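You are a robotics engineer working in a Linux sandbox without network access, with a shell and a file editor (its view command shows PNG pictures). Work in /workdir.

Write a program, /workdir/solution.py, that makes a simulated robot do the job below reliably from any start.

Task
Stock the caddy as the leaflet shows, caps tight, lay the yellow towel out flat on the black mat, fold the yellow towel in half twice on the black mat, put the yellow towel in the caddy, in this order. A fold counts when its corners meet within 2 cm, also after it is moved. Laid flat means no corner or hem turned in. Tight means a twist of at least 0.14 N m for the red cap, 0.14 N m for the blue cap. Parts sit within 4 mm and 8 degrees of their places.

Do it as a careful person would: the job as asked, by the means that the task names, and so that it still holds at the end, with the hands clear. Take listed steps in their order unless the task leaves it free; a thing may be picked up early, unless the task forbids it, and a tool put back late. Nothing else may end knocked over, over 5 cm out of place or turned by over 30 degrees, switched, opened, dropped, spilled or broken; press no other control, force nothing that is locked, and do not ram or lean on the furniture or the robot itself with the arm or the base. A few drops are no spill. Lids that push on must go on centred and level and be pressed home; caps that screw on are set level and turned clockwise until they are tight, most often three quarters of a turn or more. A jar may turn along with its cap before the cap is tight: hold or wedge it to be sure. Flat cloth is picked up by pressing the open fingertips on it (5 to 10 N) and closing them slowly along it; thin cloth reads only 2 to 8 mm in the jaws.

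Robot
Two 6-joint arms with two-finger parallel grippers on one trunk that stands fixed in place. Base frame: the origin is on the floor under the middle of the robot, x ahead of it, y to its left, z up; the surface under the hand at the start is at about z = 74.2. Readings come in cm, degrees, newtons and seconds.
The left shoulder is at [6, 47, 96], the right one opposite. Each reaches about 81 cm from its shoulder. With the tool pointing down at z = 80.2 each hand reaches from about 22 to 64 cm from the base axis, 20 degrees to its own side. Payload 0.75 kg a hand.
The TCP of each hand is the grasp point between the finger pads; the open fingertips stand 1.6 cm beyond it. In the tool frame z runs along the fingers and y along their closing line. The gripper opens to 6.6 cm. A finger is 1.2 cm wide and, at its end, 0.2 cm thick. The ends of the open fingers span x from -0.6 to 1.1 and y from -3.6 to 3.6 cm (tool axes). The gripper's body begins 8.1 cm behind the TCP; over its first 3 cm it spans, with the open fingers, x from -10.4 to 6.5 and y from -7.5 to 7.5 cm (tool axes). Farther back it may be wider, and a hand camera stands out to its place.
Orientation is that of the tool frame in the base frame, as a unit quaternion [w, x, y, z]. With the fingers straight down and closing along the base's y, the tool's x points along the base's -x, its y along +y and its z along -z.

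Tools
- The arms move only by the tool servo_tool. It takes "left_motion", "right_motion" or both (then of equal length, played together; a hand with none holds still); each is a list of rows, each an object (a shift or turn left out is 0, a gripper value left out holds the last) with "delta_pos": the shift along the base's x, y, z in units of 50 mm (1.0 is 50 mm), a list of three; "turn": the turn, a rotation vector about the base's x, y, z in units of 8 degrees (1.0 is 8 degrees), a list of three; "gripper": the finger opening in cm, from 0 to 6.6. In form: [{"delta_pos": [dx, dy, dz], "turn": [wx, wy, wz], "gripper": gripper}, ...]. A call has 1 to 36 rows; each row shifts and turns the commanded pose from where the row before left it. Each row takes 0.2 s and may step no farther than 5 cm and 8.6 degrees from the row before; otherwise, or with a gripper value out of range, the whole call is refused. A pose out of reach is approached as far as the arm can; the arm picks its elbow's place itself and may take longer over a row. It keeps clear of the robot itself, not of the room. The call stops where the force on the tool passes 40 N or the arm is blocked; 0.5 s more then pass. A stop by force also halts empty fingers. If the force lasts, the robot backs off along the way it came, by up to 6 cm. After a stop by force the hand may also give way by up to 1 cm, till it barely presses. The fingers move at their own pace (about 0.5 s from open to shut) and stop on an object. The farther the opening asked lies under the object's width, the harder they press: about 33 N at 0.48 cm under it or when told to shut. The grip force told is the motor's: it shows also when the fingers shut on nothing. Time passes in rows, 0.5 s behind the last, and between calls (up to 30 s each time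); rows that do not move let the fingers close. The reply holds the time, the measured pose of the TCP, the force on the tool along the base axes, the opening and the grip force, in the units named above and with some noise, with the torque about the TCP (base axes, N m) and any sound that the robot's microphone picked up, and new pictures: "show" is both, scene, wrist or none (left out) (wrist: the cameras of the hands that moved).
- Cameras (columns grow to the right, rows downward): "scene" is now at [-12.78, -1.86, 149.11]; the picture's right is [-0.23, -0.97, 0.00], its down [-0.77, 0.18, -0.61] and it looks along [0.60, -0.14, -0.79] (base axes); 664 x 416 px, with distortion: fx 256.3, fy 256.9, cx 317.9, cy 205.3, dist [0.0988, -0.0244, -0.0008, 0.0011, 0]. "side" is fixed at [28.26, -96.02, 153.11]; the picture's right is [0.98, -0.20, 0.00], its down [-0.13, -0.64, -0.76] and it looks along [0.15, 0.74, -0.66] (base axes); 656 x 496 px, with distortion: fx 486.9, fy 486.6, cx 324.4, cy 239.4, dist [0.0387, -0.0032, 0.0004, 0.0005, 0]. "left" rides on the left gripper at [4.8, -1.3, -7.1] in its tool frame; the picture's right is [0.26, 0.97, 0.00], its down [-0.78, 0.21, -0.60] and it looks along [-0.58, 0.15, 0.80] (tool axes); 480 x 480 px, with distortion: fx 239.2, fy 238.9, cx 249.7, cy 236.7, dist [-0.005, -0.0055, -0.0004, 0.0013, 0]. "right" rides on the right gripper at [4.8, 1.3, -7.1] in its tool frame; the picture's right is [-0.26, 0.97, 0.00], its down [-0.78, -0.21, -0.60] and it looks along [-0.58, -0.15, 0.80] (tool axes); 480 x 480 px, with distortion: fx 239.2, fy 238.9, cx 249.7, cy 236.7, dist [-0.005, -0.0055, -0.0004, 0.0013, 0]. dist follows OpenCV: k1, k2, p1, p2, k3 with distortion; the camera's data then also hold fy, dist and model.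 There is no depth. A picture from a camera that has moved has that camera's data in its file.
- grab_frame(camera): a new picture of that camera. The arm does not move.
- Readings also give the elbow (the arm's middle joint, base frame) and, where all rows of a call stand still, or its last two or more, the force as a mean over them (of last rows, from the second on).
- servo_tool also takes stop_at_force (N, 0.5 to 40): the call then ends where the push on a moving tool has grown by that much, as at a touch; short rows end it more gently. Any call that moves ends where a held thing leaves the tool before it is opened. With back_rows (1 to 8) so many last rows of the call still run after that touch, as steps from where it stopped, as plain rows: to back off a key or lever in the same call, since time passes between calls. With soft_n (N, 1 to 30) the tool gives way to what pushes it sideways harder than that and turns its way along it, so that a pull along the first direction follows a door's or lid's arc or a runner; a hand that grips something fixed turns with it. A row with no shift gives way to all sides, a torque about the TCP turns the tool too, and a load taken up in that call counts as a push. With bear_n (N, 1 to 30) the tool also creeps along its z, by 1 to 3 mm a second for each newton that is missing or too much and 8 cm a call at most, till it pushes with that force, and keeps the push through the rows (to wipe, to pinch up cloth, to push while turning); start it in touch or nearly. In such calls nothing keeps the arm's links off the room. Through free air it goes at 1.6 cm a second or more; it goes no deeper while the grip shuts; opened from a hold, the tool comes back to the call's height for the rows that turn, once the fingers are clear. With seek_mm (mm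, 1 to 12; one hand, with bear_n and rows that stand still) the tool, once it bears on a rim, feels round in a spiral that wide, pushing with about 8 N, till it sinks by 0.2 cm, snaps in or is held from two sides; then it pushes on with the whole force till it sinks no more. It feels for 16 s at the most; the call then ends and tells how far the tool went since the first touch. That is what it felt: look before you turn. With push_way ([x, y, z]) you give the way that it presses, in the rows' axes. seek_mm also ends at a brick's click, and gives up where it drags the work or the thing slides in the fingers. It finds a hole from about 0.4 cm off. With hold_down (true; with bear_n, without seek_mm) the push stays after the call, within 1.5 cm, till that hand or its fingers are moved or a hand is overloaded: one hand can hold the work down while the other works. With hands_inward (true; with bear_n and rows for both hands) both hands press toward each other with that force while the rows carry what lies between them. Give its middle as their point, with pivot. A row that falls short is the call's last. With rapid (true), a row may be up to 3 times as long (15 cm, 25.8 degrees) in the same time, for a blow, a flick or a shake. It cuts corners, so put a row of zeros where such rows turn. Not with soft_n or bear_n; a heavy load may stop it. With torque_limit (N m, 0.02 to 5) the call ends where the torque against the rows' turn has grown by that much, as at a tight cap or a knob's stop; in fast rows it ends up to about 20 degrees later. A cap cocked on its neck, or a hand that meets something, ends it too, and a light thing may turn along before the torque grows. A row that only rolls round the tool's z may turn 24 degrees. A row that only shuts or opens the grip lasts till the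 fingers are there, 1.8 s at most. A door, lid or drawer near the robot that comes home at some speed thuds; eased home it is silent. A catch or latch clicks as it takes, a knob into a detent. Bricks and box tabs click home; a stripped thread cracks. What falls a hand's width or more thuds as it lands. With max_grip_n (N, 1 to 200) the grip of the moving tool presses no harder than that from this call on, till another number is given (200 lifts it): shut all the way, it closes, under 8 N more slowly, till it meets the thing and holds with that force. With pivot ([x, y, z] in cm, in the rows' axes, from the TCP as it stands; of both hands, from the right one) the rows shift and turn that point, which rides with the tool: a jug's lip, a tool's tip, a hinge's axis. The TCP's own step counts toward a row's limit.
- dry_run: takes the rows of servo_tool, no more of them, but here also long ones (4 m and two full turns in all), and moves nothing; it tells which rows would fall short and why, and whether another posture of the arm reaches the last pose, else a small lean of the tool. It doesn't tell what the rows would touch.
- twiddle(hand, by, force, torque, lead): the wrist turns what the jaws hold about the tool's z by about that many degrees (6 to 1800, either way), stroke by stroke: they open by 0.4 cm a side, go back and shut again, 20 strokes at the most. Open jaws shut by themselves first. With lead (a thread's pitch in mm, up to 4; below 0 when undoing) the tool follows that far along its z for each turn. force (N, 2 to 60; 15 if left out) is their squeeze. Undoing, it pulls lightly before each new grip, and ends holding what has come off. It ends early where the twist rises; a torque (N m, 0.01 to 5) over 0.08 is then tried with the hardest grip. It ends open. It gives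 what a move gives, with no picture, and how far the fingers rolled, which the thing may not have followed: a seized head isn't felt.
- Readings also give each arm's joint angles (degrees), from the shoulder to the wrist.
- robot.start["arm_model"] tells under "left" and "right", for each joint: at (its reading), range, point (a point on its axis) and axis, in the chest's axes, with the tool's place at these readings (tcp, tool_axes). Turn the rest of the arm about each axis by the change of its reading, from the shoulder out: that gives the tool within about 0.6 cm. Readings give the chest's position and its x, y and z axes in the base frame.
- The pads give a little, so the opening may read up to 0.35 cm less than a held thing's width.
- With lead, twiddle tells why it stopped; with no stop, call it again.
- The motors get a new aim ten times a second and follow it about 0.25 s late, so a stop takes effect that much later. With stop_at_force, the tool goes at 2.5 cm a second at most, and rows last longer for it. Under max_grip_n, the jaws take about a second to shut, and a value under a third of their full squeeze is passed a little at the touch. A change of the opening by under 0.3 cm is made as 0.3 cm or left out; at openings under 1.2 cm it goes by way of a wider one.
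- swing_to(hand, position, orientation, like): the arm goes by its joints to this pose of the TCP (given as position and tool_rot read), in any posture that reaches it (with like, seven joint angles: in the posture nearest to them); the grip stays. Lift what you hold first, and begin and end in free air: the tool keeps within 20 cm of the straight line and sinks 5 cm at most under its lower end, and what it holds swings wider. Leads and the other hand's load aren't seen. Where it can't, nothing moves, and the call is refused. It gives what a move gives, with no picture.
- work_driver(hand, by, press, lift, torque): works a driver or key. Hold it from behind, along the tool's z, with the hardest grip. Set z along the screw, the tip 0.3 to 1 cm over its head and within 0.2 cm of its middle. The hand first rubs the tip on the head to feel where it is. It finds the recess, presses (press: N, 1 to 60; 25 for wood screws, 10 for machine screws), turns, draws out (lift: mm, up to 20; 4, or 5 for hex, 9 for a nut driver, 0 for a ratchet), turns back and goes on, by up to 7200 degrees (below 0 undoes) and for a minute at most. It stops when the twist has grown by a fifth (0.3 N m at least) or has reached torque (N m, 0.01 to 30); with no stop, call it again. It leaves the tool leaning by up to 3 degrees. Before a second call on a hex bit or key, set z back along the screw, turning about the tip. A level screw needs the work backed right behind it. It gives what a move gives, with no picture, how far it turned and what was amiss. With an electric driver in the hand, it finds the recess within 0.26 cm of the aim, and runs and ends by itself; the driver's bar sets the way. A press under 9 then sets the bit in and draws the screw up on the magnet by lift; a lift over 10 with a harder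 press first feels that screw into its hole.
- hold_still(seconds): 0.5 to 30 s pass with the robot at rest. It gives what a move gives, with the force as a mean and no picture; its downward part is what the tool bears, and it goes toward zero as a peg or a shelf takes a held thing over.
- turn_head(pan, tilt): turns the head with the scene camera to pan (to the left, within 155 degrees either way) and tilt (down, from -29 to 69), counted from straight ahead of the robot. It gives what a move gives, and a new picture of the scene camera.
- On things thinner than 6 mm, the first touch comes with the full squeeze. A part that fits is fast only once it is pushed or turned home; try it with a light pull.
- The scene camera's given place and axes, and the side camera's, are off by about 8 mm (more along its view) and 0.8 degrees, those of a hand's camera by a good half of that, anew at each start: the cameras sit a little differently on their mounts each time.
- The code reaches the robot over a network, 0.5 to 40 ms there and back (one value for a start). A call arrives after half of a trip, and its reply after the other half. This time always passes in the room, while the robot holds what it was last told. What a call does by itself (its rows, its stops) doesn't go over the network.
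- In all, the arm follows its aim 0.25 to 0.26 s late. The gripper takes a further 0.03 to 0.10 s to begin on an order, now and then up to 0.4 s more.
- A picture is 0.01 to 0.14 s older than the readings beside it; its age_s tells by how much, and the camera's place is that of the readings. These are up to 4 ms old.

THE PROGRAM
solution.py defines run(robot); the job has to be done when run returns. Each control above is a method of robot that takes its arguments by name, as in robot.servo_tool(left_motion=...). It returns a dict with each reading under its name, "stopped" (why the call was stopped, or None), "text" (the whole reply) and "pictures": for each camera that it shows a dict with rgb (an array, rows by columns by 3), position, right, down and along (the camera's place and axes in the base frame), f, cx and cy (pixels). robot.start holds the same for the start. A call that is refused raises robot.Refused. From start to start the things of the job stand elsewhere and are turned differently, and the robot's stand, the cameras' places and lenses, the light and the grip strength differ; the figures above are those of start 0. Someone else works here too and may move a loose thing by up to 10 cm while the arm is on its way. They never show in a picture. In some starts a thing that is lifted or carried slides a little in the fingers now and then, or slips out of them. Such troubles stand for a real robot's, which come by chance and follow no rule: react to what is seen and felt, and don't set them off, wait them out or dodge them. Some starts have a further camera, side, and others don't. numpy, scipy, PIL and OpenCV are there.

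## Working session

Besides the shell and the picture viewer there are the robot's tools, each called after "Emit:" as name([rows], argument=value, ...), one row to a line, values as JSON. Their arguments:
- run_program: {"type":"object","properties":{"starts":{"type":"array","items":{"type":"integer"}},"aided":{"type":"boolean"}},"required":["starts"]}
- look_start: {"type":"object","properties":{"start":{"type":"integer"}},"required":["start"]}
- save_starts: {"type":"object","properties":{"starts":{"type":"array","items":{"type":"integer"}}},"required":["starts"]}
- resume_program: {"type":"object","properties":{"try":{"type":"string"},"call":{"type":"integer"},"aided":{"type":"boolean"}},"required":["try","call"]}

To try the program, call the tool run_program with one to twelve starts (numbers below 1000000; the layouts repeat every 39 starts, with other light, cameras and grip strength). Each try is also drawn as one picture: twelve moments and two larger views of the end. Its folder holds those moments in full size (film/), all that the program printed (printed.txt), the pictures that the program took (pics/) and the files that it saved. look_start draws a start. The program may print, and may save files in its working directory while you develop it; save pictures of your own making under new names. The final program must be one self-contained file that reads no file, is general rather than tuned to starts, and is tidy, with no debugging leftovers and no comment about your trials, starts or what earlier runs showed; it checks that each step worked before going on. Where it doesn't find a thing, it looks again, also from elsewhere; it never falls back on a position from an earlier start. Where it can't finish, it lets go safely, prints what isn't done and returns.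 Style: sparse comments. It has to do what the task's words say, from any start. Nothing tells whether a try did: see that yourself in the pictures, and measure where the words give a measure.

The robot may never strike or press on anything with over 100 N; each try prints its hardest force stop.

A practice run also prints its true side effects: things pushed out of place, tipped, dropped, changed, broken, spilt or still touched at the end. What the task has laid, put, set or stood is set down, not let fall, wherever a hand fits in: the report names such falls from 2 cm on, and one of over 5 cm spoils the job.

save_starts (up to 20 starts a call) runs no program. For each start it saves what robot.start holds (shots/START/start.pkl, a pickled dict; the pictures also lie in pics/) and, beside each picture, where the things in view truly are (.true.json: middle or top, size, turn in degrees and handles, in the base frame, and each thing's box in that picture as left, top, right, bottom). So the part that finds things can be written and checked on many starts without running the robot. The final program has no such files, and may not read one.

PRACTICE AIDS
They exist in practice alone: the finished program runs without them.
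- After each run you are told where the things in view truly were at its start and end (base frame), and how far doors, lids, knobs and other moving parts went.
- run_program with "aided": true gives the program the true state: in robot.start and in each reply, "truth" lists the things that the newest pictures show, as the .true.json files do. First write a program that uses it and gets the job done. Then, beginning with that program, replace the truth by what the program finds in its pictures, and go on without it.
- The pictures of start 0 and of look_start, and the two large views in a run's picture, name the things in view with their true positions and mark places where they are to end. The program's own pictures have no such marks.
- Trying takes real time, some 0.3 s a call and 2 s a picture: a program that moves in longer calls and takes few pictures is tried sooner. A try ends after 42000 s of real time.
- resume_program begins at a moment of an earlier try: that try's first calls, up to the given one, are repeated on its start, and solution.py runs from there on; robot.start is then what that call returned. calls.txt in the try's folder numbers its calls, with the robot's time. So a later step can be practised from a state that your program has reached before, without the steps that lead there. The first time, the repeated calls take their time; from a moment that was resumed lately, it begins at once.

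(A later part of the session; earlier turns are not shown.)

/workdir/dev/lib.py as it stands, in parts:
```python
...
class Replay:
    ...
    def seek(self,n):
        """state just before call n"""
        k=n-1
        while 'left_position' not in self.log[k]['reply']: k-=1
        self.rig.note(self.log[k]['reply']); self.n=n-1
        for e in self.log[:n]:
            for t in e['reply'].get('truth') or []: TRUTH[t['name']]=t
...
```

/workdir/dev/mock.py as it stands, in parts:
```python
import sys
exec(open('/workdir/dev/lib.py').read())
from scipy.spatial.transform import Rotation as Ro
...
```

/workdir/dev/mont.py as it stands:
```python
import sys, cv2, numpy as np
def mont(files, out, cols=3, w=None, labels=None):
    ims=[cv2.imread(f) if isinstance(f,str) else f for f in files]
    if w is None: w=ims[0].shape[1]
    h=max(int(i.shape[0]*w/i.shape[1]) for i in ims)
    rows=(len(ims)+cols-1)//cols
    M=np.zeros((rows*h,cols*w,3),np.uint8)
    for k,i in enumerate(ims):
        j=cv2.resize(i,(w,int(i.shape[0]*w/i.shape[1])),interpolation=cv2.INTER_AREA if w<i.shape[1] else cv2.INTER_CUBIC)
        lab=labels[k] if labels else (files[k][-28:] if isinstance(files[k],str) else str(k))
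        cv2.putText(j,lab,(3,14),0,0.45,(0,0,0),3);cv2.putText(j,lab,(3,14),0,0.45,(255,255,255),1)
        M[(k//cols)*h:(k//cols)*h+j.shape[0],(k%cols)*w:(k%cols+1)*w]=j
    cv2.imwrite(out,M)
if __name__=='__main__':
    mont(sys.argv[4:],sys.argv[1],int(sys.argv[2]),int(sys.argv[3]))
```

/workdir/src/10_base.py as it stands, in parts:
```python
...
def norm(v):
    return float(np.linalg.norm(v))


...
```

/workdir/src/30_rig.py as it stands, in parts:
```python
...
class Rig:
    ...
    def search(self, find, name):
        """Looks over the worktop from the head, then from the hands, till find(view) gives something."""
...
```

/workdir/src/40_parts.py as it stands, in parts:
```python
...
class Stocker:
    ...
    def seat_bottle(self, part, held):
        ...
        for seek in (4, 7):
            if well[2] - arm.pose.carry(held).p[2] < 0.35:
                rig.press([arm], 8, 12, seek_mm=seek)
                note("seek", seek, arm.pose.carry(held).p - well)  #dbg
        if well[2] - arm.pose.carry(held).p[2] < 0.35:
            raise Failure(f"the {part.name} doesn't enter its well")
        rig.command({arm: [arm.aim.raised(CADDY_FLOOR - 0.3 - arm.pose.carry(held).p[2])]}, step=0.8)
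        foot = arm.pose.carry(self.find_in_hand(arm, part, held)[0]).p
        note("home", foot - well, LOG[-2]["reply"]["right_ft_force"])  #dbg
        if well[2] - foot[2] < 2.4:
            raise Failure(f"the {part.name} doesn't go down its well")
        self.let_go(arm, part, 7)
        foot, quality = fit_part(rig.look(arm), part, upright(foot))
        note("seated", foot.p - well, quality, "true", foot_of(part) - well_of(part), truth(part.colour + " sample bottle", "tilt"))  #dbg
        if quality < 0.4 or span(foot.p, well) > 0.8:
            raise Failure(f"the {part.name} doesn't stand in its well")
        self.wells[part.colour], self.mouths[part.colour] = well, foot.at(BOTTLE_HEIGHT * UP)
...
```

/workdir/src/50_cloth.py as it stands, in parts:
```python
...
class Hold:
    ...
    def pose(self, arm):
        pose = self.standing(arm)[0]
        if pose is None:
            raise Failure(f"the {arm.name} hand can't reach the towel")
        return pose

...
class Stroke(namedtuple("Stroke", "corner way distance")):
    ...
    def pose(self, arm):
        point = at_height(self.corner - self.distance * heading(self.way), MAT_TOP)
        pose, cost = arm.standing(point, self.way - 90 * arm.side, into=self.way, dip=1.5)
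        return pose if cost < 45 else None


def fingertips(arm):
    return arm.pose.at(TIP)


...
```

Emit:
run_program(starts=[32,33,34,35,36,37,38,7,9,22,24,27], aided=true)

```text
start 32: the program ran to its end; ended at 752 s after 575 calls; force stops 0; side effects: none; picture: runs/041_start32/film.png
truly, at the start (base frame, cm): red sample bottle middle [41.0, 25.4, 78.3], turned 3.0 degrees; blue sample bottle middle [38.4, 41.3, 78.3], turned 141.0 degrees; red cap middle [30.9, 22.5, 74.8], turned 140.0 degrees; blue cap middle [30.1, 30.9, 74.8], turned -33.0 degrees; yellow towel middle [57.0, 33.0, 76.0], its own corners [[51.5, 31.2, 74.1], [55.1, 21.1, 74.1], [59.4, 23.8, 75.1], [55.6, 45.9, 74.1]], 19% lying open; black mat top [44.5, -8.0, 74.2], turned -90.0 degrees; caddy top [38.0, -44.5, 74.4], turned -90.0 degrees
truly, at the end (base frame, cm): red sample bottle middle [52.7, -38.5, 78.7], turned -144.0 degrees; blue sample bottle middle [52.6, -50.2, 78.7], turned -130.0 degrees; red cap middle [52.7, -38.5, 82.5], turned -112.0 degrees; blue cap middle [52.6, -50.2, 82.5], turned 83.0 degrees; yellow towel middle [35.8, -41.6, 76.3], its own corners [[38.2, -35.9, 74.6], [32.0, -37.1, 79.4], [45.2, -52.4, 76.1], [42.8, -50.7, 74.5]], 20% lying open; black mat top [44.5, -8.0, 74.2], turned -90.0 degrees; caddy top [38.1, -44.4, 74.4], turned -90.0 degrees; caddy middle [41.6, -44.4, 75.8], turned -90.0 degrees
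Done.

start 33: the program ran to its end; ended at 950 s after 750 calls; force stops 0; side effects: none; picture: runs/041_start33/film.png
truly, at the start (base frame, cm): red sample bottle middle [29.7, 25.3, 78.3], turned -95.0 degrees; blue sample bottle middle [40.7, 27.7, 78.3], turned 120.0 degrees; red cap middle [43.3, 37.9, 74.8], turned 9.0 degrees; blue cap middle [35.8, 18.7, 74.8], turned -176.0 degrees; yellow towel middle [58.1, 27.6, 76.2], its own corners [[51.8, 27.0, 74.1], [54.5, 16.0, 74.1], [56.6, 20.5, 77.0], [59.1, 39.6, 74.1]], 20% lying open; black mat top [44.5, -8.0, 74.2], turned -90.0 degrees; caddy top [38.0, -44.5, 74.4], turned -90.0 degrees
truly, at the end (base frame, cm): red sample bottle middle [52.7, -38.7, 78.7], turned 21.0 degrees; blue sample bottle middle [52.7, -50.2, 78.7], turned -139.0 degrees; red cap middle [52.7, -38.7, 82.5], turned 97.0 degrees; blue cap middle [52.7, -50.2, 82.5], turned -60.0 degrees; yellow towel middle [38.6, -45.4, 76.1], its own corners [[45.1, -52.7, 76.4], [45.7, -52.1, 77.1], [44.8, -52.5, 77.5], [40.7, -50.8, 74.5]], 18% lying open; black mat top [44.5, -8.0, 74.2], turned -90.0 degrees; caddy top [38.2, -44.5, 74.4], turned -90.0 degrees; caddy middle [41.7, -44.5, 75.8], turned -90.0 degrees
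Done.

start 34: the program ran to its end; ended at 931 s after 754 calls; force stops 0; side effects: none; picture: runs/041_start34/film.png
truly, at the start (base frame, cm): red sample bottle middle [45.2, 20.5, 78.3], turned 94.0 degrees; blue sample bottle middle [33.8, 26.3, 78.3], turned 141.0 degrees; red cap middle [35.7, 36.2, 74.8], turned 70.0 degrees; blue cap middle [30.2, 17.4, 74.8], turned 148.0 degrees; yellow towel middle [55.3, 28.6, 76.0], its own corners [[49.2, 27.7, 74.1], [50.2, 17.5, 74.1], [55.3, 19.0, 78.4], [56.7, 43.1, 74.1]], 22% lying open; black mat top [44.5, -8.0, 74.2], turned -90.0 degrees; caddy top [38.0, -44.5, 74.4], turned -90.0 degrees
truly, at the end (base frame, cm): red sample bottle middle [52.7, -38.7, 78.7], turned -175.0 degrees; blue sample bottle middle [52.7, -50.2, 78.7], turned -110.0 degrees; red cap middle [52.7, -38.7, 82.5], turned 168.0 degrees; blue cap middle [52.7, -50.2, 82.5], turned -90.0 degrees; yellow towel middle [38.3, -45.1, 76.0], its own corners [[44.8, -51.5, 74.5], [44.3, -50.9, 76.0], [46.8, -51.2, 74.6], [44.9, -52.0, 75.5]], 18% lying open; black mat top [44.5, -8.0, 74.2], turned -90.0 degrees; caddy top [38.1, -44.5, 74.4], turned -90.0 degrees; caddy middle [41.6, -44.5, 75.8], turned -90.0 degrees
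Done.

start 35: the program ran to its end; ended at 723 s after 558 calls; force stops 0; side effects: none; picture: runs/041_start35/film.png
truly, at the start (base frame, cm): red sample bottle middle [34.2, 18.3, 78.3], turned 21.0 degrees; blue sample bottle middle [35.9, 26.3, 78.3], turned -3.0 degrees; red cap middle [43.6, 23.4, 74.8], turned -134.0 degrees; blue cap middle [42.9, 39.3, 74.8], turned -10.0 degrees; yellow towel middle [58.1, 28.2, 76.0], its own corners [[51.2, 25.6, 74.1], [57.4, 17.1, 74.1], [65.9, 21.0, 74.1], [57.8, 41.8, 74.1]], 25% lying open; black mat top [44.5, -8.0, 74.2], turned -90.0 degrees; caddy top [38.0, -44.5, 74.4], turned -90.0 degrees
truly, at the end (base frame, cm): red sample bottle middle [52.7, -38.6, 78.7], turned 92.0 degrees; blue sample bottle middle [52.6, -50.4, 78.7], turned 81.0 degrees; red cap middle [52.7, -38.6, 82.5], turned -44.0 degrees; blue cap middle [52.6, -50.4, 82.5], turned 53.0 degrees; yellow towel middle [34.7, -39.8, 76.8], its own corners [[35.8, -28.9, 75.5], [40.4, -32.2, 78.2], [45.8, -51.4, 74.5], [44.4, -51.3, 76.4]], 25% lying open; black mat top [44.5, -8.0, 74.2], turned -90.0 degrees; caddy top [38.2, -44.4, 74.4], turned -90.0 degrees; caddy middle [41.7, -44.5, 75.8], turned -90.0 degrees
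Not done: laying out, folding and stowing the towel (the towel doesn't lie in the caddy).

start 36: the program ran to its end; ended at 803 s after 633 calls; force stops 0; side effects: none; picture: runs/041_start36/film.png
truly, at the start (base frame, cm): red sample bottle middle [45.5, 17.7, 78.3], turned -88.0 degrees; blue sample bottle middle [41.1, 28.4, 78.3], turned -121.0 degrees; red cap middle [37.5, 18.4, 74.8], turned 89.0 degrees; blue cap middle [31.8, 11.8, 74.8], turned 22.0 degrees; yellow towel middle [59.9, 25.0, 76.0], its own corners [[54.1, 21.7, 74.1], [59.9, 13.2, 74.1], [65.6, 16.7, 74.1], [59.3, 38.2, 74.2]], 24% lying open; black mat top [49.5, -13.0, 74.2], turned -90.0 degrees; caddy top [43.0, -49.5, 74.4], turned -90.0 degrees
truly, at the end (base frame, cm): red sample bottle middle [57.7, -43.6, 78.7], turned 22.0 degrees; blue sample bottle middle [57.7, -55.2, 78.7], turned -38.0 degrees; red cap middle [57.7, -43.6, 82.5], turned -155.0 degrees; blue cap middle [57.7, -55.2, 82.5], turned 132.0 degrees; yellow towel middle [41.2, -48.6, 76.0], its own corners [[49.2, -58.0, 77.6], [43.4, -35.1, 76.4], [51.2, -55.8, 75.2], [49.3, -57.3, 76.2]], 22% lying open; black mat top [49.5, -13.0, 74.2], turned -90.0 degrees; caddy top [43.2, -49.5, 74.4], turned -90.0 degrees; caddy middle [46.7, -49.5, 75.8], turned -90.0 degrees
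Done.

start 37: the program ran to its end; ended at 788 s after 626 calls; force stops 0; side effects: none; picture: runs/041_start37/film.png
truly, at the start (base frame, cm): red sample bottle middle [36.3, 26.5, 78.3], turned 115.0 degrees; blue sample bottle middle [35.4, 33.8, 78.3], turned 94.0 degrees; red cap middle [44.5, 22.4, 74.8], turned 179.0 degrees; blue cap middle [37.7, 15.7, 74.9], turned -49.0 degrees; yellow towel middle [57.3, 33.4, 75.8], its own corners [[51.0, 33.0, 74.1], [53.5, 21.9, 74.1], [58.6, 24.0, 75.7], [62.0, 47.1, 74.1]], 22% lying open; black mat top [44.5, -8.0, 74.2], turned -90.0 degrees; caddy top [38.0, -44.5, 74.4], turned -90.0 degrees
truly, at the end (base frame, cm): red sample bottle middle [52.7, -38.6, 78.7], turned -148.0 degrees; blue sample bottle middle [52.8, -50.2, 78.7], turned 174.0 degrees; red cap middle [52.7, -38.6, 82.5], turned -78.0 degrees; blue cap middle [52.8, -50.2, 82.5], turned 55.0 degrees; yellow towel middle [38.1, -44.9, 76.0], its own corners [[45.7, -50.8, 74.7], [45.4, -50.9, 76.8], [45.8, -49.4, 74.6], [45.8, -49.7, 75.1]], 17% lying open; black mat top [44.5, -8.0, 74.2], turned -90.0 degrees; caddy top [38.3, -44.5, 74.4], turned -90.0 degrees; caddy middle [41.8, -44.5, 75.8], turned -90.0 degrees
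Done.

start 38: the program ran to its end; ended at 773 s after 605 calls; force stops 0; side effects: none; picture: runs/041_start38/film.png
truly, at the start (base frame, cm): red sample bottle middle [40.2, 16.2, 78.3], turned -91.0 degrees; blue sample bottle middle [45.7, 31.4, 78.3], turned 9.0 degrees; red cap middle [47.2, 16.6, 74.8], turned -154.0 degrees; blue cap middle [32.5, 14.2, 74.8], turned -123.0 degrees; yellow towel middle [64.0, 21.9, 75.8], its own corners [[57.9, 20.9, 74.1], [60.7, 10.5, 74.1], [66.7, 13.1, 74.8], [67.5, 35.8, 74.1]], 23% lying open; black mat top [49.5, -13.0, 74.2], turned -90.0 degrees; caddy top [43.0, -49.5, 74.4], turned -90.0 degrees
truly, at the end (base frame, cm): red sample bottle middle [57.7, -43.8, 78.7], turned 27.0 degrees; blue sample bottle middle [57.7, -55.3, 78.7], turned 93.0 degrees; red cap middle [57.7, -43.8, 82.5], turned -43.0 degrees; blue cap middle [57.7, -55.3, 82.5], turned -9.0 degrees; yellow towel middle [42.1, -13.0, 74.9], its own corners [[49.1, -22.8, 74.4], [53.3, -17.2, 74.4], [33.2, -9.4, 74.3], [48.7, -23.8, 74.3]], 31% lying open; black mat top [49.5, -13.0, 74.2], turned -90.0 degrees; caddy top [43.2, -49.5, 74.4], turned -90.0 degrees; caddy middle [46.7, -49.5, 75.8], turned -90.0 degrees
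Not done: laying out, folding and stowing the towel (the fold is not even).

start 7: the program ran to its end; ended at 710 s after 556 calls; force stops 0; side effects: none; picture: runs/041_start7/film.png
truly, at the start (base frame, cm): red sample bottle middle [34.0, 21.8, 78.3], turned -52.0 degrees; blue sample bottle middle [38.0, 33.0, 78.3], turned 41.0 degrees; red cap middle [49.2, 35.0, 74.8], turned 146.0 degrees; blue cap middle [43.6, 23.7, 74.8], turned -166.0 degrees; yellow towel middle [60.9, 28.4, 76.2], its own corners [[54.8, 28.2, 74.1], [56.4, 17.8, 74.1], [58.9, 20.5, 75.8], [63.0, 41.9, 74.1]], 19% lying open; black mat top [49.5, -8.0, 74.2], turned -90.0 degrees; caddy top [43.0, -44.5, 74.4], turned -90.0 degrees
truly, at the end (base frame, cm): red sample bottle middle [57.8, -38.6, 78.7], turned 73.0 degrees; blue sample bottle middle [57.7, -50.3, 78.7], turned 139.0 degrees; red cap middle [57.8, -38.6, 82.5], turned -114.0 degrees; blue cap middle [57.7, -50.3, 82.5], turned -69.0 degrees; yellow towel middle [40.7, -40.5, 76.4], its own corners [[48.1, -53.1, 74.9], [50.2, -50.8, 78.0], [37.8, -29.2, 74.3], [34.5, -32.6, 75.3]], 26% lying open; black mat top [49.5, -8.0, 74.2], turned -90.0 degrees; caddy top [43.2, -44.5, 74.4], turned -90.0 degrees; caddy middle [46.7, -44.5, 75.8], turned -90.0 degrees
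Done.

start 9: the program ran to its end; ended at 818 s after 651 calls; force stops 0; side effects: none; picture: runs/041_start9/film.png
truly, at the start (base frame, cm): red sample bottle middle [31.4, 10.2, 78.3], turned -56.0 degrees; blue sample bottle middle [40.1, 16.4, 78.3], turned 40.0 degrees; red cap middle [44.0, 3.6, 74.8], turned 65.0 degrees; blue cap middle [33.0, 25.2, 74.8], turned 99.0 degrees; yellow towel middle [57.4, 14.1, 76.0], its own corners [[52.2, 10.6, 74.1], [59.9, 2.1, 74.1], [60.4, 5.7, 76.0], [53.8, 27.7, 74.1]], 20% lying open; black mat top [44.5, -23.0, 74.2], turned -90.0 degrees; caddy top [38.0, -59.5, 74.4], turned -90.0 degrees
truly, at the end (base frame, cm): red sample bottle middle [52.7, -53.7, 78.7], turned 59.0 degrees; blue sample bottle middle [52.6, -65.4, 78.7], turned 121.0 degrees; red cap middle [52.7, -53.7, 82.5], turned 174.0 degrees; blue cap middle [52.6, -65.4, 82.5], turned 178.0 degrees; yellow towel middle [39.1, -58.7, 76.0], its own corners [[44.0, -66.5, 75.2], [43.4, -65.0, 75.8], [45.3, -66.6, 74.5], [30.3, -53.3, 74.8]], 20% lying open; black mat top [44.5, -23.0, 74.2], turned -90.0 degrees; caddy top [38.2, -59.5, 74.4], turned -90.0 degrees; caddy middle [41.7, -59.5, 75.8], turned -90.0 degrees
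Done.

start 22: the program ran to its end; ended at 987 s after 780 calls; force stops 0; side effects: none; picture: runs/041_start22/film.png
truly, at the start (base frame, cm): red sample bottle middle [41.3, 9.7, 78.3], turned 156.0 degrees; blue sample bottle middle [39.6, 19.5, 78.3], turned -61.0 degrees; red cap middle [39.4, 32.5, 74.8], turned -79.0 degrees; blue cap middle [29.4, 9.7, 74.8], turned -121.0 degrees; yellow towel middle [57.7, 20.7, 76.2], its own corners [[52.1, 21.3, 74.1], [51.9, 10.5, 74.1], [54.9, 12.0, 76.1], [60.3, 33.6, 74.1]], 19% lying open; black mat top [44.5, -18.0, 74.2], turned -90.0 degrees; caddy top [38.0, -54.5, 74.4], turned -90.0 degrees
truly, at the end (base frame, cm): red sample bottle middle [52.7, -48.6, 78.7], turned -104.0 degrees; blue sample bottle middle [52.6, -60.3, 78.7], turned 25.0 degrees; red cap middle [52.7, -48.6, 82.5], turned -3.0 degrees; blue cap middle [52.6, -60.3, 82.5], turned -17.0 degrees; yellow towel middle [37.7, -52.2, 76.0], its own corners [[44.4, -62.3, 75.7], [31.7, -44.6, 74.5], [46.1, -59.8, 74.5], [44.5, -60.5, 74.7]], 21% lying open; black mat top [44.5, -18.0, 74.2], turned -90.0 degrees; caddy top [38.2, -54.5, 74.4], turned -90.0 degrees; caddy middle [41.7, -54.5, 75.8], turned -90.0 degrees
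Done.

start 24: the program ran to its end; ended at 726 s after 569 calls; force stops 0; side effects: none; picture: runs/041_start24/film.png
truly, at the start (base frame, cm): red sample bottle middle [38.5, 32.3, 78.3], turned -18.0 degrees; blue sample bottle middle [37.0, 21.0, 78.3], turned -171.0 degrees; red cap middle [29.4, 24.4, 74.8], turned 111.0 degrees; blue cap middle [44.4, 17.6, 74.8], turned 71.0 degrees; yellow towel middle [55.8, 27.0, 75.9], its own corners [[50.1, 24.7, 74.1], [55.4, 14.7, 74.1], [60.0, 19.6, 76.6], [53.3, 38.3, 74.1]], 20% lying open; black mat top [44.5, -13.0, 74.2], turned -90.0 degrees; caddy top [38.0, -49.5, 74.4], turned -90.0 degrees
truly, at the end (base frame, cm): red sample bottle middle [52.8, -43.6, 78.7], turned 68.0 degrees; blue sample bottle middle [52.7, -55.3, 78.7], turned -65.0 degrees; red cap middle [52.8, -43.6, 82.5], turned -135.0 degrees; blue cap middle [52.7, -55.3, 82.5], turned 177.0 degrees; yellow towel middle [36.0, -43.5, 76.3], its own corners [[44.4, -56.4, 74.6], [45.9, -57.4, 75.9], [39.7, -33.4, 75.1], [37.0, -37.4, 74.1]], 34% lying open; black mat top [44.5, -13.0, 74.2], turned -90.0 degrees; caddy top [38.2, -49.5, 74.4], turned -90.0 degrees; caddy middle [41.7, -49.5, 75.8], turned -90.0 degrees
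Not done: laying out, folding and stowing the towel (the towel doesn't lie in the caddy).

start 27: the program ran to its end; ended at 697 s after 558 calls; force stops 0; side effects: none; picture: runs/041_start27/film.png
truly, at the start (base frame, cm): red sample bottle middle [41.4, 20.5, 78.3], turned -48.0 degrees; blue sample bottle middle [28.3, 37.1, 78.3], turned -22.0 degrees; red cap middle [39.0, 41.6, 74.8], turned 138.0 degrees; blue cap middle [28.1, 18.9, 74.8], turned 165.0 degrees; yellow towel middle [52.6, 31.1, 76.2], its own corners [[46.6, 30.0, 74.1], [52.2, 20.9, 74.1], [54.8, 21.6, 76.7], [52.8, 44.8, 74.2]], 21% lying open; black mat top [44.5, -8.0, 74.2], turned -90.0 degrees; caddy top [38.0, -44.5, 74.4], turned -90.0 degrees
truly, at the end (base frame, cm): red sample bottle middle [52.7, -38.6, 78.7], turned 56.0 degrees; blue sample bottle middle [52.7, -50.2, 78.7], turned -10.0 degrees; red cap middle [52.7, -38.6, 82.5], turned -144.0 degrees; blue cap middle [52.7, -50.2, 82.5], turned -153.0 degrees; yellow towel middle [37.9, -42.6, 75.9], its own corners [[46.0, -51.0, 74.6], [30.9, -42.5, 74.5], [45.8, -52.5, 76.0], [45.8, -52.5, 75.8]], 21% lying open; black mat top [44.5, -8.0, 74.2], turned -90.0 degrees; caddy top [38.2, -44.4, 74.4], turned -90.0 degrees; caddy middle [41.7, -44.5, 75.8], turned -90.0 degrees
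Done.
```

```bash
cd /workdir; cat > dev/stages.py <<'E'
import sys,re,json,glob,numpy as np,itertools
np.set_printoptions(precision=1,suppress=True,linewidth=200)
def own(l):
    m=re.search(r'own (\[\[.*\]\])',l); return np.array(json.loads(m.group(1))) if m else None
for d in sorted(glob.glob(f'runs/{sys.argv[1]}_start*'),key=lambda s:int(s.split('start')[1])):
    L=open(d+'/notes.txt').read().split('\n'); S=[i for i,l in enumerate(L) if '@survey' in l]
    ends=[i for i,l in enumerate(L) if ' ends ' in l]
    out=d.split('start')[1]+':'
    for e in ends:
        flat=L[max(i for i in S if i<e)]; out+=f" flat@{flat.split()[0]} {flat.split()[4]}"
        nx=[i for i in S if i>e]
        c=own(L[nx[0]]); o=np.argsort(c[:,0]); near,far=o[:2],o[2:]
        # held (top) corners: those high at @over
        ov=own(L[max(i for i in range(e) if '@over' in L[i])]); key=lambda k:ov[k,2]
        near=sorted(near,key=key); far=sorted(far,key=key)
        out+=f" | f1 near {(c[near[1]]-c[near[0]])[:2]} far {(c[far[1]]-c[far[0]])[:2]}"
        order=[far[0],far[1],near[1],near[0]]
        e2=[i for i,l in enumerate(L) if ' end ' in l and i>e]
        if e2 and len(nx)>1 and e2[0]<nx[1]:
            c=own(L[nx[1]])[order]; sp=max(np.linalg.norm((a-b)[:2]) for a,b in itertools.combinations(c,2))
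            out+=f" | f2@{L[nx[1]].split()[0]} {sp:.1f} {(c[1]-c[0])[:2]}{(c[2]-c[0])[:2]}{(c[3]-c[0])[:2]} z{c[:,2].max():.1f}"
            p=[l for l in L[nx[1]:] if '@peeled' in l]
            if p:
                c=own(p[0])[order]; out+=f" | peel {float(p[0].split()[2]):.1f} {c[:,2]-74}"
            if len(nx)>2:
                c=own(L[nx[2]])[order]; sp=max(np.linalg.norm((a-b)[:2]) for a,b in itertools.combinations(c,2)); out+=f" | end {sp:.1f}"
    print(out)
E
python3 dev/stages.py 041
```

```text
7: flat@411 0.99 | f1 near [0.9 0.3] far [0.4 0.5] | f2@529 18.5 [-2.  -3.8][-1.7 -3.5][-15.1   9.3] z76.2 | peel 7.8 [0.5 4.6 8.7 2.1] | end 26.0
9: flat@506 0.98 | f1 near [0. 0.] far [-0.7  0.8] | f2@624 20.1 [-1.6  0. ][ 0.8 -1. ][-16.3   9.5] z76.2 | peel 0.0 [7.6 7.4 6.5 1.7] | end 20.0
22: flat@633 0.99 | f1 near [-1.1  0.1] far [-0.7 -1.4] | f2@753 22.2 [-3.  -4.7][-2.9 -4.1][-19.9   9.7] z74.8 | peel 0.6 [4.8 6.1 7.4 0.3] | end 21.8
24: flat@423 1.0 | f1 near [-1.   0.1] far [-0.7 -0.4] | f2@541 17.0 [-2.1 -2.9][-0.7 -3.3][-15.9   4.4] z78.5 | peel 4.7 [0.3 6.  9.4 4.5] | end 24.8
27: flat@415 0.99 | f1 near [ 0.4 -0.5] far [-0.5 -0.4] | f2@531 1.8 [-0.6 -0.4][-0.9 -1. ][-1.2 -1.4] z76.0 | peel 9.5 [0.3 5.5 7.4 7.8] | end 17.9
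32: flat@430 0.98 | f1 near [-0.7  0.3] far [-0.3 -0.6] | f2@548 20.1 [-2.3 -1.8][-1.6 -1.1][-17.9   9.1] z76.5 | peel 10.9 [0.4 4.2 7.4 2.1] | end 20.2
33: flat@604 0.99 | f1 near [0.1 0.5] far [0.1 0.3] | f2@723 1.9 [0.6 0.2][0.6 0.1][-1.3 -0.1] z75.1 | peel 0.2 [5.3 7.4 8.4 8.2] | end 5.2
34: flat@609 1.0 | f1 near [-0.1 -1.4] far [-0.7 -1. ] | f2@727 3.1 [-0.8 -1.3][ 0.9 -0.3][-2.2  0. ] z75.3 | peel 0.0 [6.2 7.5 7.  7.5] | end 2.5
35: flat@412 1.0 | f1 near [0.7 0.5] far [ 0.1 -0.1] | f2@530 14.1 [-0.3 -0.1][-1.2  1.3][-12.7   6.2] z78.1 | peel 10.0 [0.3 5.7 9.2 3.5] | end 24.6
36: flat@488 0.99 | f1 near [1.1 0.1] far [-0.2  0.2] | f2@606 1.4 [-0.3  0.1][-1.4 -0.2][-0.9 -0.4] z75.6 | peel 10.1 [0.3 6.2 7.8 9.3] | end 23.6
37: flat@484 0.97 | f1 near [ 0.2 -0.6] far [-0.1  0.1] | f2@599 0.9 [-0.1 -0.3][-0.1 -0.8][-0.6 -0.1] z76.0 | peel 0.0 [6.1 7.1 7.2 9. ] | end 1.6
38: flat@484 0.99 | f1 near [ 0.2 -0.1] far [-0.1  0.5] | f2@604 21.6 [-4.2 -5.6][-4.6 -6.6][-20.1   7.8] z74.4
```

```bash
cd /workdir && cat > dev/t53.py <<'E'
exec(open('/workdir/dev/lib.py').read())
fs=[];lab=[]
for s in map(int,sys.argv[2:]):
    r=Replay(f'{sys.argv[1]}_start{s}')
    L=open(r.dir+'/notes.txt').read().split('\n')
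    k=[i for i,l in enumerate(L) if '@lifted' in l][-1]
    j=max(i for i in range(k) if ' find ' in L[i])
    print(s); print('\n'.join('  '+l[:170] for l in L[j:k+1] if '@' not in l or '@shut' in l))
    for i in range(j,k+1):
        if ' find ' in L[i] or '@' in L[i]:
            n=int(L[i].split()[0]); fs.append(r.files[n,'right']); lab.append(f'{s}: {n}')
ims=[]
for f,l in zip(fs,lab):
    im=cv2.resize(cv2.imread(f)[40:330,110:400],(300,300),interpolation=cv2.INTER_CUBIC); cv2.putText(im,l,(4,14),0,.5,(255,255,255),1); ims.append(im)
ims+=[0*ims[0]]*(-len(ims)%6)
cv2.imwrite('v/a.png',np.vstack([np.hstack(ims[i:i+6]) for i in range(0,len(ims),6)]))
E
python3 dev/t53.py 041 7 9 22 32 38 35 27 36
```

```text
7
  469 find square [30.75 -19.00 74.40] [-0.75 0.25 0.00] -0.62 92.80
  474 pressed [0.04 0.00 -0.29] [31.87 -16.39 74.49]
  475 sweep 0.22 anchor slid [0.01 0.62 -0.05] 
  476 @shut right open 0.49 top 75.8 own [[63.3,-17.8,75.3],[32.9,-16.6,74.3],[32.8,-17.4,74.3],[63.0,-17.9,74.7]]
  477 grip [3.22 2.65 0.00] 0.19 23.90
  478 led [33.37 -16.26 77.98] 0.19
9
  564 find square [32.28 -22.29 74.40] [-0.47 0.46 0.00] 0.30 95.04
  569 pressed [0.01 0.01 -0.35] [33.21 -19.61 74.55]
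  570 sweep 0.18 anchor slid [0.31 0.05 0.12] 
  571 @shut right open 0.48 top 76.7 own [[64.2,-18.6,74.3],[63.5,-17.8,74.6],[36.2,-21.7,74.4],[35.6,-21.6,74.3]]
  572 grip [3.02 2.88 0.00] 0.18 22.90
  573 led [34.82 -20.01 78.08] 0.18
22
  691 find square [33.33 -18.97 74.40] [-0.42 0.28 0.00] -0.41 89.90
  696 pressed [0.02 -0.11 -0.62] [34.28 -16.15 74.82]
  697 sweep 0.51 anchor slid [0.03 0.44 -0.10] 
  698 @shut right open 0.48 top 76.1 own [[34.8,-18.2,75.5],[35.6,-18.5,74.3],[66.0,-14.6,74.3],[65.3,-16.0,74.3]]
  699 grip [3.05 3.00 0.00] 0.19 23.80
  700 led [35.43 -16.07 78.09] 0.19
32
  488 find square [31.86 -19.11 74.40] [-0.64 0.14 0.00] -0.13 94.85
  493 pressed [-0.07 -0.18 -0.34] [32.93 -16.25 74.54]
  494 sweep 0.18 anchor slid [0.24 0.28 0.35] 
  495 @shut right open 0.49 top 76.9 own [[63.3,-16.3,74.3],[33.9,-19.0,74.3],[35.0,-18.4,75.7],[63.0,-16.9,74.9]]
  496 grip [3.17 3.03 0.00] 0.18 31.00
  497 led [34.47 -16.58 77.82] 0.18
38
  543 find square [28.28 -19.63 74.40] [-0.47 -0.13 0.00] -0.35 89.05
  548 pressed [-0.01 0.11 -0.12] [29.54 -17.18 74.32]
  549 sweep 1.71 anchor slid [-2.05 0.01 -0.01] 
  550 @shut right open 0.51 top 76.3 own [[59.2,-22.6,74.3],[61.2,-20.1,74.3],[29.1,-19.4,74.3],[29.0,-18.8,75.5]]
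  551 grip [3.36 2.40 0.00] 0.34 28.00
  552 led [28.66 -17.96 79.70] 0.32
35
  470 find square [29.27 -18.62 74.40] [-0.23 -0.37 0.00] -0.42 85.69
  475 pressed [-0.06 -0.12 -0.35] [30.57 -15.89 74.55]
  476 sweep 0.36 anchor slid [0.13 0.32 0.04] 
  477 @shut right open 0.49 top 76.1 own [[31.0,-18.9,74.3],[60.7,-19.5,74.3],[60.7,-19.6,75.2],[31.3,-17.8,74.4]]
  478 grip [3.40 2.70 0.00] 0.18 33.00
  479 led [32.25 -16.34 77.84] 0.18
27
  471 find square [28.72 -18.58 74.40] [-0.28 0.17 0.00] -1.04 91.49
  476 pressed [0.00 -0.01 -0.37] [29.99 -15.99 74.57]
  477 sweep 0.24 anchor slid [0.46 0.28 0.01] 
  478 @shut right open 0.48 top 76.3 own [[61.1,-20.2,74.7],[61.6,-19.8,74.3],[31.6,-17.5,74.3],[32.3,-18.0,75.4]]
  479 grip [3.37 2.53 0.00] 0.24 32.50
  480 led [32.28 -16.63 77.91] 0.24
36
  546 find square [30.35 -19.35 74.40] [0.10 -1.10 0.00] 1.84 81.66
  551 pressed [-0.10 0.03 -0.36] [31.65 -16.79 74.56]
  552 sweep 0.23 anchor slid [0.56 0.57 0.34] 
  553 @shut right open 0.48 top 76.6 own [[33.3,-18.1,75.3],[62.3,-19.4,74.3],[62.1,-19.2,74.7],[33.6,-17.9,75.1]]
  554 grip [3.40 2.56 0.00] 0.23 26.20
  555 led [33.76 -16.83 77.66] 0.23
```

View /workdir/v/a.png

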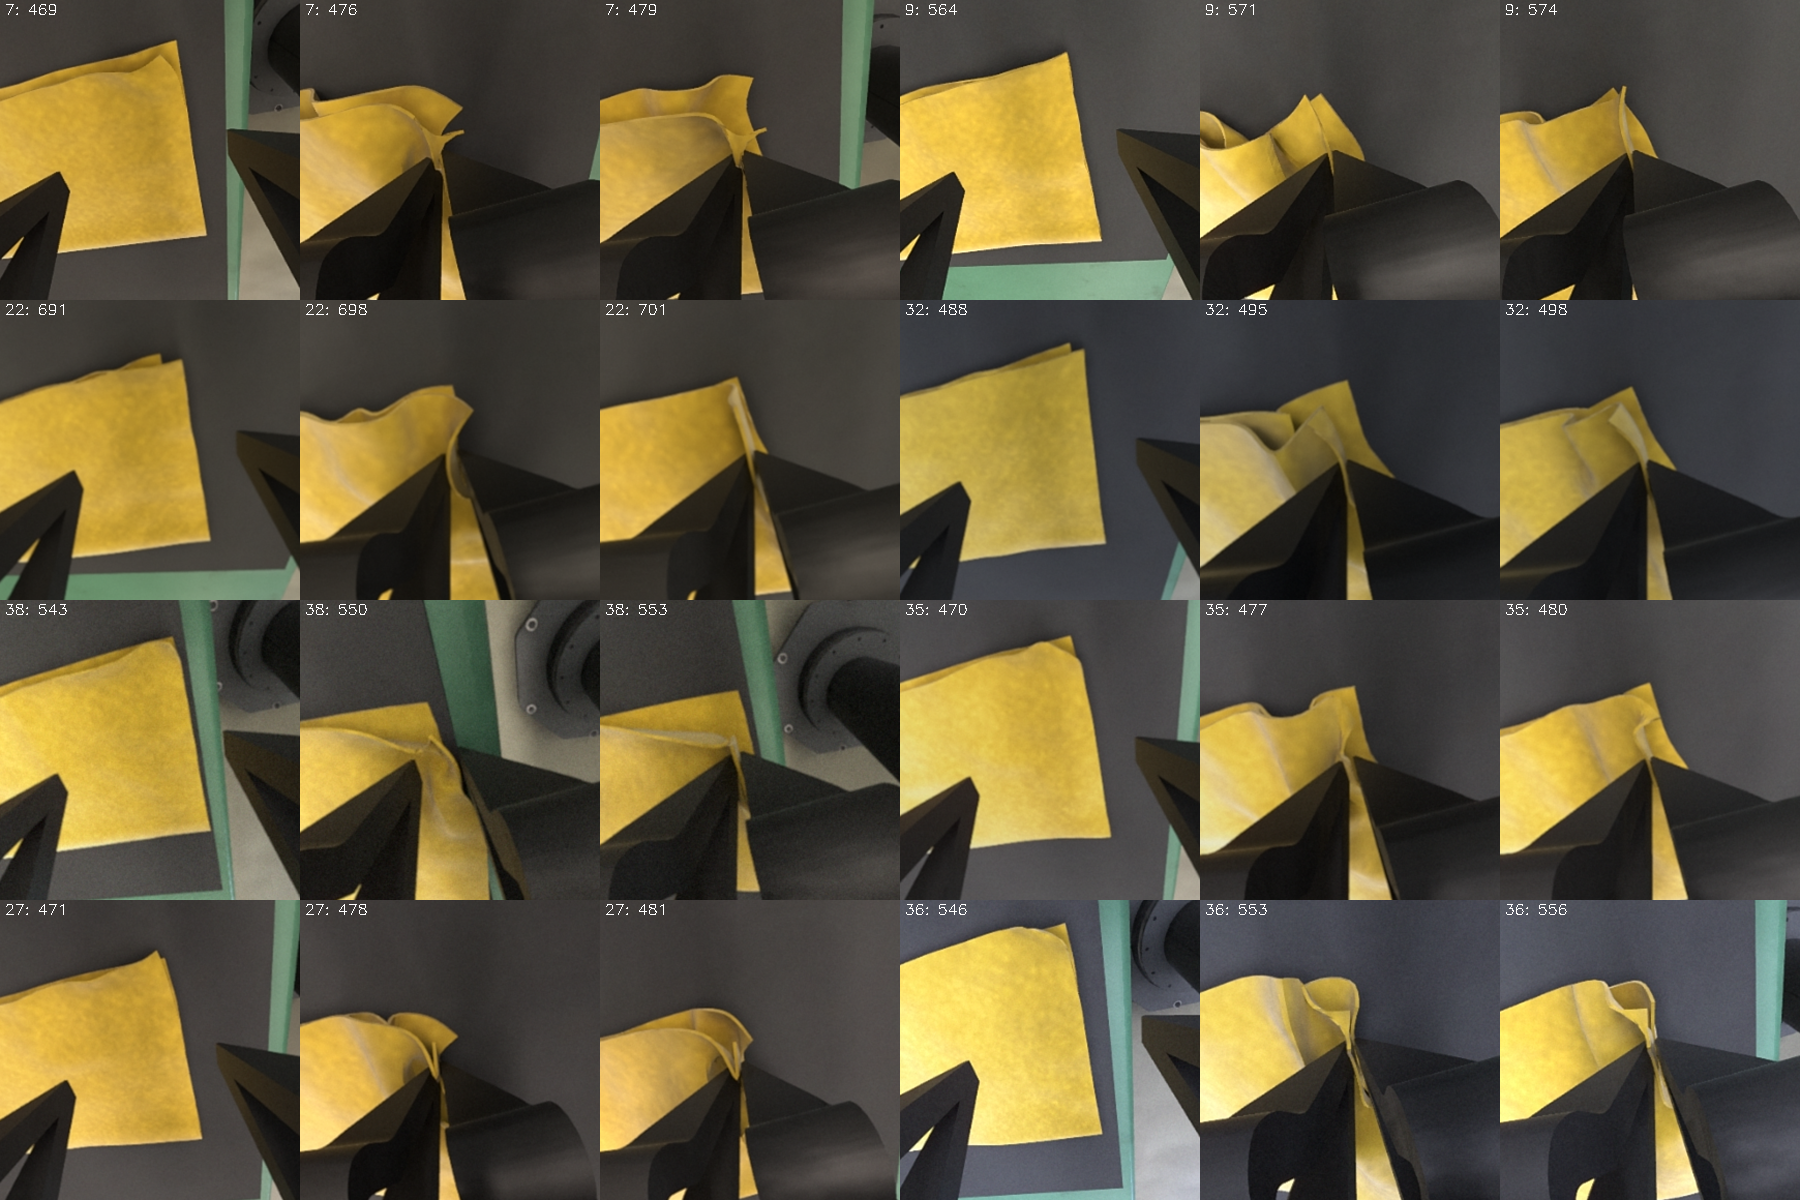

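```bash
cd /workdir && cat > dev/t54.py <<'E'
exec(open('/workdir/dev/lib.py').read())
fs=[];lab=[]
for s in map(int,sys.argv[2:]):
    r=Replay(f'{sys.argv[1]}_start{s}')
    L=open(r.dir+'/notes.txt').read().split('\n')
    k=[i for i,l in enumerate(L) if '@peeled' in l][-1]
    j=max(i for i in range(k) if ' find ' in L[i])
    print(s); print('\n'.join('  '+re.sub(r'open.*own','',l)[:150] for l in L[j-2:k+1] if ' state' not in l and ' led' not in l))
    for i in range(j,k+1):
        if ' find ' in L[i] or '@' in L[i]:
            n=int(L[i].split()[0]); fs.append(r.files[n,'right']); lab.append(f'{s}: {n}')
        if 'pressed' in L[i]:
            n=int(L[i].split()[0])
            for m in (n,n+1):
                r.seek(m+1); a=r.rig.right; print('   tilt y %.1f lean %.1f'%(math.degrees(a.pose.R[2,1]),math.degrees(a.pose.R[2,0])),fingertips(a),r.log[m]['reply']['right_ft_force'],r.log[m]['reply']['clock'],a.width)
ims=[]
for f,l in zip(fs,lab):
    im=cv2.resize(cv2.imread(f)[40:330,110:400],(300,300),interpolation=cv2.INTER_CUBIC); cv2.putText(im,l,(4,14),0,.5,(255,255,255),1); ims.append(im)
ims+=[0*ims[0]]*(-len(ims)%6)
cv2.imwrite('v/a.png',np.vstack([np.hstack(ims[i:i+6]) for i in range(0,len(ims),6)]))
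E
sed -i '1a import re' dev/t54.py; python3 dev/t54.py 041 27 36 33 34 37 35
```

```text
27
  531 @survey 300.06  [[50.1,-21.6,74.4],[50.7,-21.2,74.3],[49.5,-22.6,75.3],[49.8,-22.2,76.0]]
  534 find bunch [49.89 -21.75 74.40] [-0.86 1.00 0.00] 0.53 132.18
  539 pressed [-0.07 -0.01 -0.51] [48.31 -19.74 74.71]
  541 @shut right  [[50.4,-21.5,74.4],[50.7,-21.2,74.3],[49.1,-22.8,76.4],[49.3,-22.6,76.4]]
  542 grip [-1.58 2.01 0.00] 0.43 32.80
  544 @peeled 9.49  [[48.2,-21.1,79.5],[50.7,-21.2,74.3],[47.3,-22.4,81.8],[47.4,-22.4,81.4]]
   tilt y -0.5 lean 3.3 [ 48.31 -19.74  74.71] [-1.4, -0.9, 13.1] 668.9 6.6
   tilt y 0.1 lean 3.4 [ 48.19 -19.93  74.81] [-2.9, -1.6, 9.8] 671.6 0.43
36
  606 @survey 295.56  [[51.2,-19.9,75.6],[52.1,-19.5,74.3],[51.8,-19.4,74.5],[50.7,-19.7,75.5]]
  609 find bunch [51.65 -20.17 74.40] [-0.10 0.33 0.00] -1.20 113.09
  614 pressed [-0.13 -0.17 -0.40] [50.02 -18.09 74.60]
  616 @shut right  [[49.7,-18.2,77.9],[52.1,-19.5,74.3],[52.0,-18.9,75.5],[50.4,-18.6,76.4]]
  617 grip [-1.62 2.07 0.00] 0.46 26.00
  619 @peeled 10.05  [[47.9,-18.1,83.3],[52.1,-19.5,74.3],[50.1,-18.8,80.2],[48.4,-18.4,81.8]]
   tilt y -0.7 lean 3.3 [ 50.02 -18.09  74.6 ] [-10.5, -7.4, 14.0] 772.6 6.6
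   tilt y -0.7 lean 3.3 [ 50.17 -18.05  74.64] [-5.3, -4.3, 9.7] 775.3 0.48
33
  723 @survey 300.88  [[51.4,-21.0,75.0],[51.4,-21.1,75.1],[49.5,-21.3,74.9],[50.8,-21.2,74.8]]
  726 find bunch [51.38 -20.82 74.40] [-1.12 -0.32 0.00] -1.27 100.93
  731 pressed [-0.18 -0.13 -0.29] [49.74 -18.85 74.50]
  733 @shut right  [[50.9,-20.5,75.9],[51.2,-19.9,77.0],[50.6,-20.5,76.7],[50.4,-20.8,75.4]]
  734 grip [-1.64 1.97 0.00] 0.51 24.10
  736 @peeled 0.17  [[48.9,-20.1,81.4],[49.2,-19.5,82.4],[48.5,-20.1,82.2],[48.1,-20.5,79.3]]
   tilt y -0.5 lean 3.4 [ 49.74 -18.85  74.5 ] [-8.0, -6.0, 11.9] 921.4 6.6
   tilt y -1.2 lean 3.6 [ 50.05 -18.54  74.45] [-6.3, -4.3, 11.2] 924.1 0.51
34
  727 @survey 284.81  [[51.6,-22.3,74.3],[49.4,-22.3,75.3],[52.5,-22.6,74.9],[50.8,-23.6,74.6]]
  730 find bunch [52.11 -22.87 74.40] [-1.14 -0.62 0.00] -1.96 104.77
  735 pressed [-0.08 -0.02 -0.20] [50.08 -21.33 74.41]
  737 @shut right  [[51.7,-22.6,74.5],[50.2,-21.5,75.8],[52.7,-21.6,75.4],[51.0,-22.8,75.9]]
  738 grip [-2.03 1.54 0.00] 0.40 29.30
  740 @peeled 0.00  [[49.3,-22.5,80.2],[47.9,-21.5,81.5],[50.4,-21.4,81.0],[48.9,-22.7,81.5]]
   tilt y 0.1 lean 3.3 [ 50.08 -21.33  74.41] [-13.3, -8.4, 15.3] 902.6 6.59
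   tilt y -0.4 lean 3.8 [ 50.41 -21.21  74.43] [-4.0, -4.0, 10.9] 905.3 0.4
37
  599 @survey 285.12  [[50.8,-20.4,74.7],[50.3,-19.7,76.0],[50.9,-19.6,74.3],[50.8,-19.9,74.6]]
  602 find bunch [51.31 -19.75 74.40] [-0.44 0.25 0.00] 0.65 87.18
  607 pressed [-0.10 -0.02 -0.28] [49.61 -17.85 74.48]
  609 @shut right  [[50.6,-19.1,75.5],[48.9,-18.6,77.1],[50.3,-18.8,74.4],[50.5,-18.9,75.4]]
  610 grip [-1.70 1.90 0.00] 0.74 13.60
  612 @peeled 0.00  [[48.9,-18.9,81.2],[47.2,-18.6,83.0],[48.3,-18.7,80.1],[48.6,-18.8,81.1]]
   tilt y -0.1 lean 3.0 [ 49.61 -17.85  74.48] [-15.0, -12.2, 16.0] 757.3 6.61
   tilt y -0.2 lean 2.9 [ 49.65 -17.84  74.48] [-4.7, -3.0, 10.9] 763.0 0.76
35
  530 @survey 266.25  [[38.9,-12.2,78.1],[51.6,-18.4,74.3],[51.3,-18.5,75.1],[50.4,-17.1,76.0]]
  533 find bunch [52.29 -17.90 74.40] [-0.46 -0.15 0.00] 0.95 100.19
  538 pressed [-0.22 -0.13 -0.34] [50.64 -15.97 74.54]
  540 @shut right  [[38.8,-11.0,78.2],[51.7,-18.4,74.3],[52.2,-17.5,74.4],[49.7,-15.9,77.6]]
  541 grip [-1.65 1.93 0.00] 0.36 32.70
  543 @peeled 9.96  [[36.6,-10.4,77.5],[51.5,-18.3,74.3],[50.1,-17.1,79.7],[47.7,-15.8,83.2]]
   tilt y -0.5 lean 3.3 [ 50.64 -15.97  74.54] [-7.7, -6.1, 12.8] 693.6 6.59
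   tilt y -0.8 lean 3.5 [ 50.77 -15.84  74.48] [-6.5, -5.0, 10.5] 695.5 0.36
```

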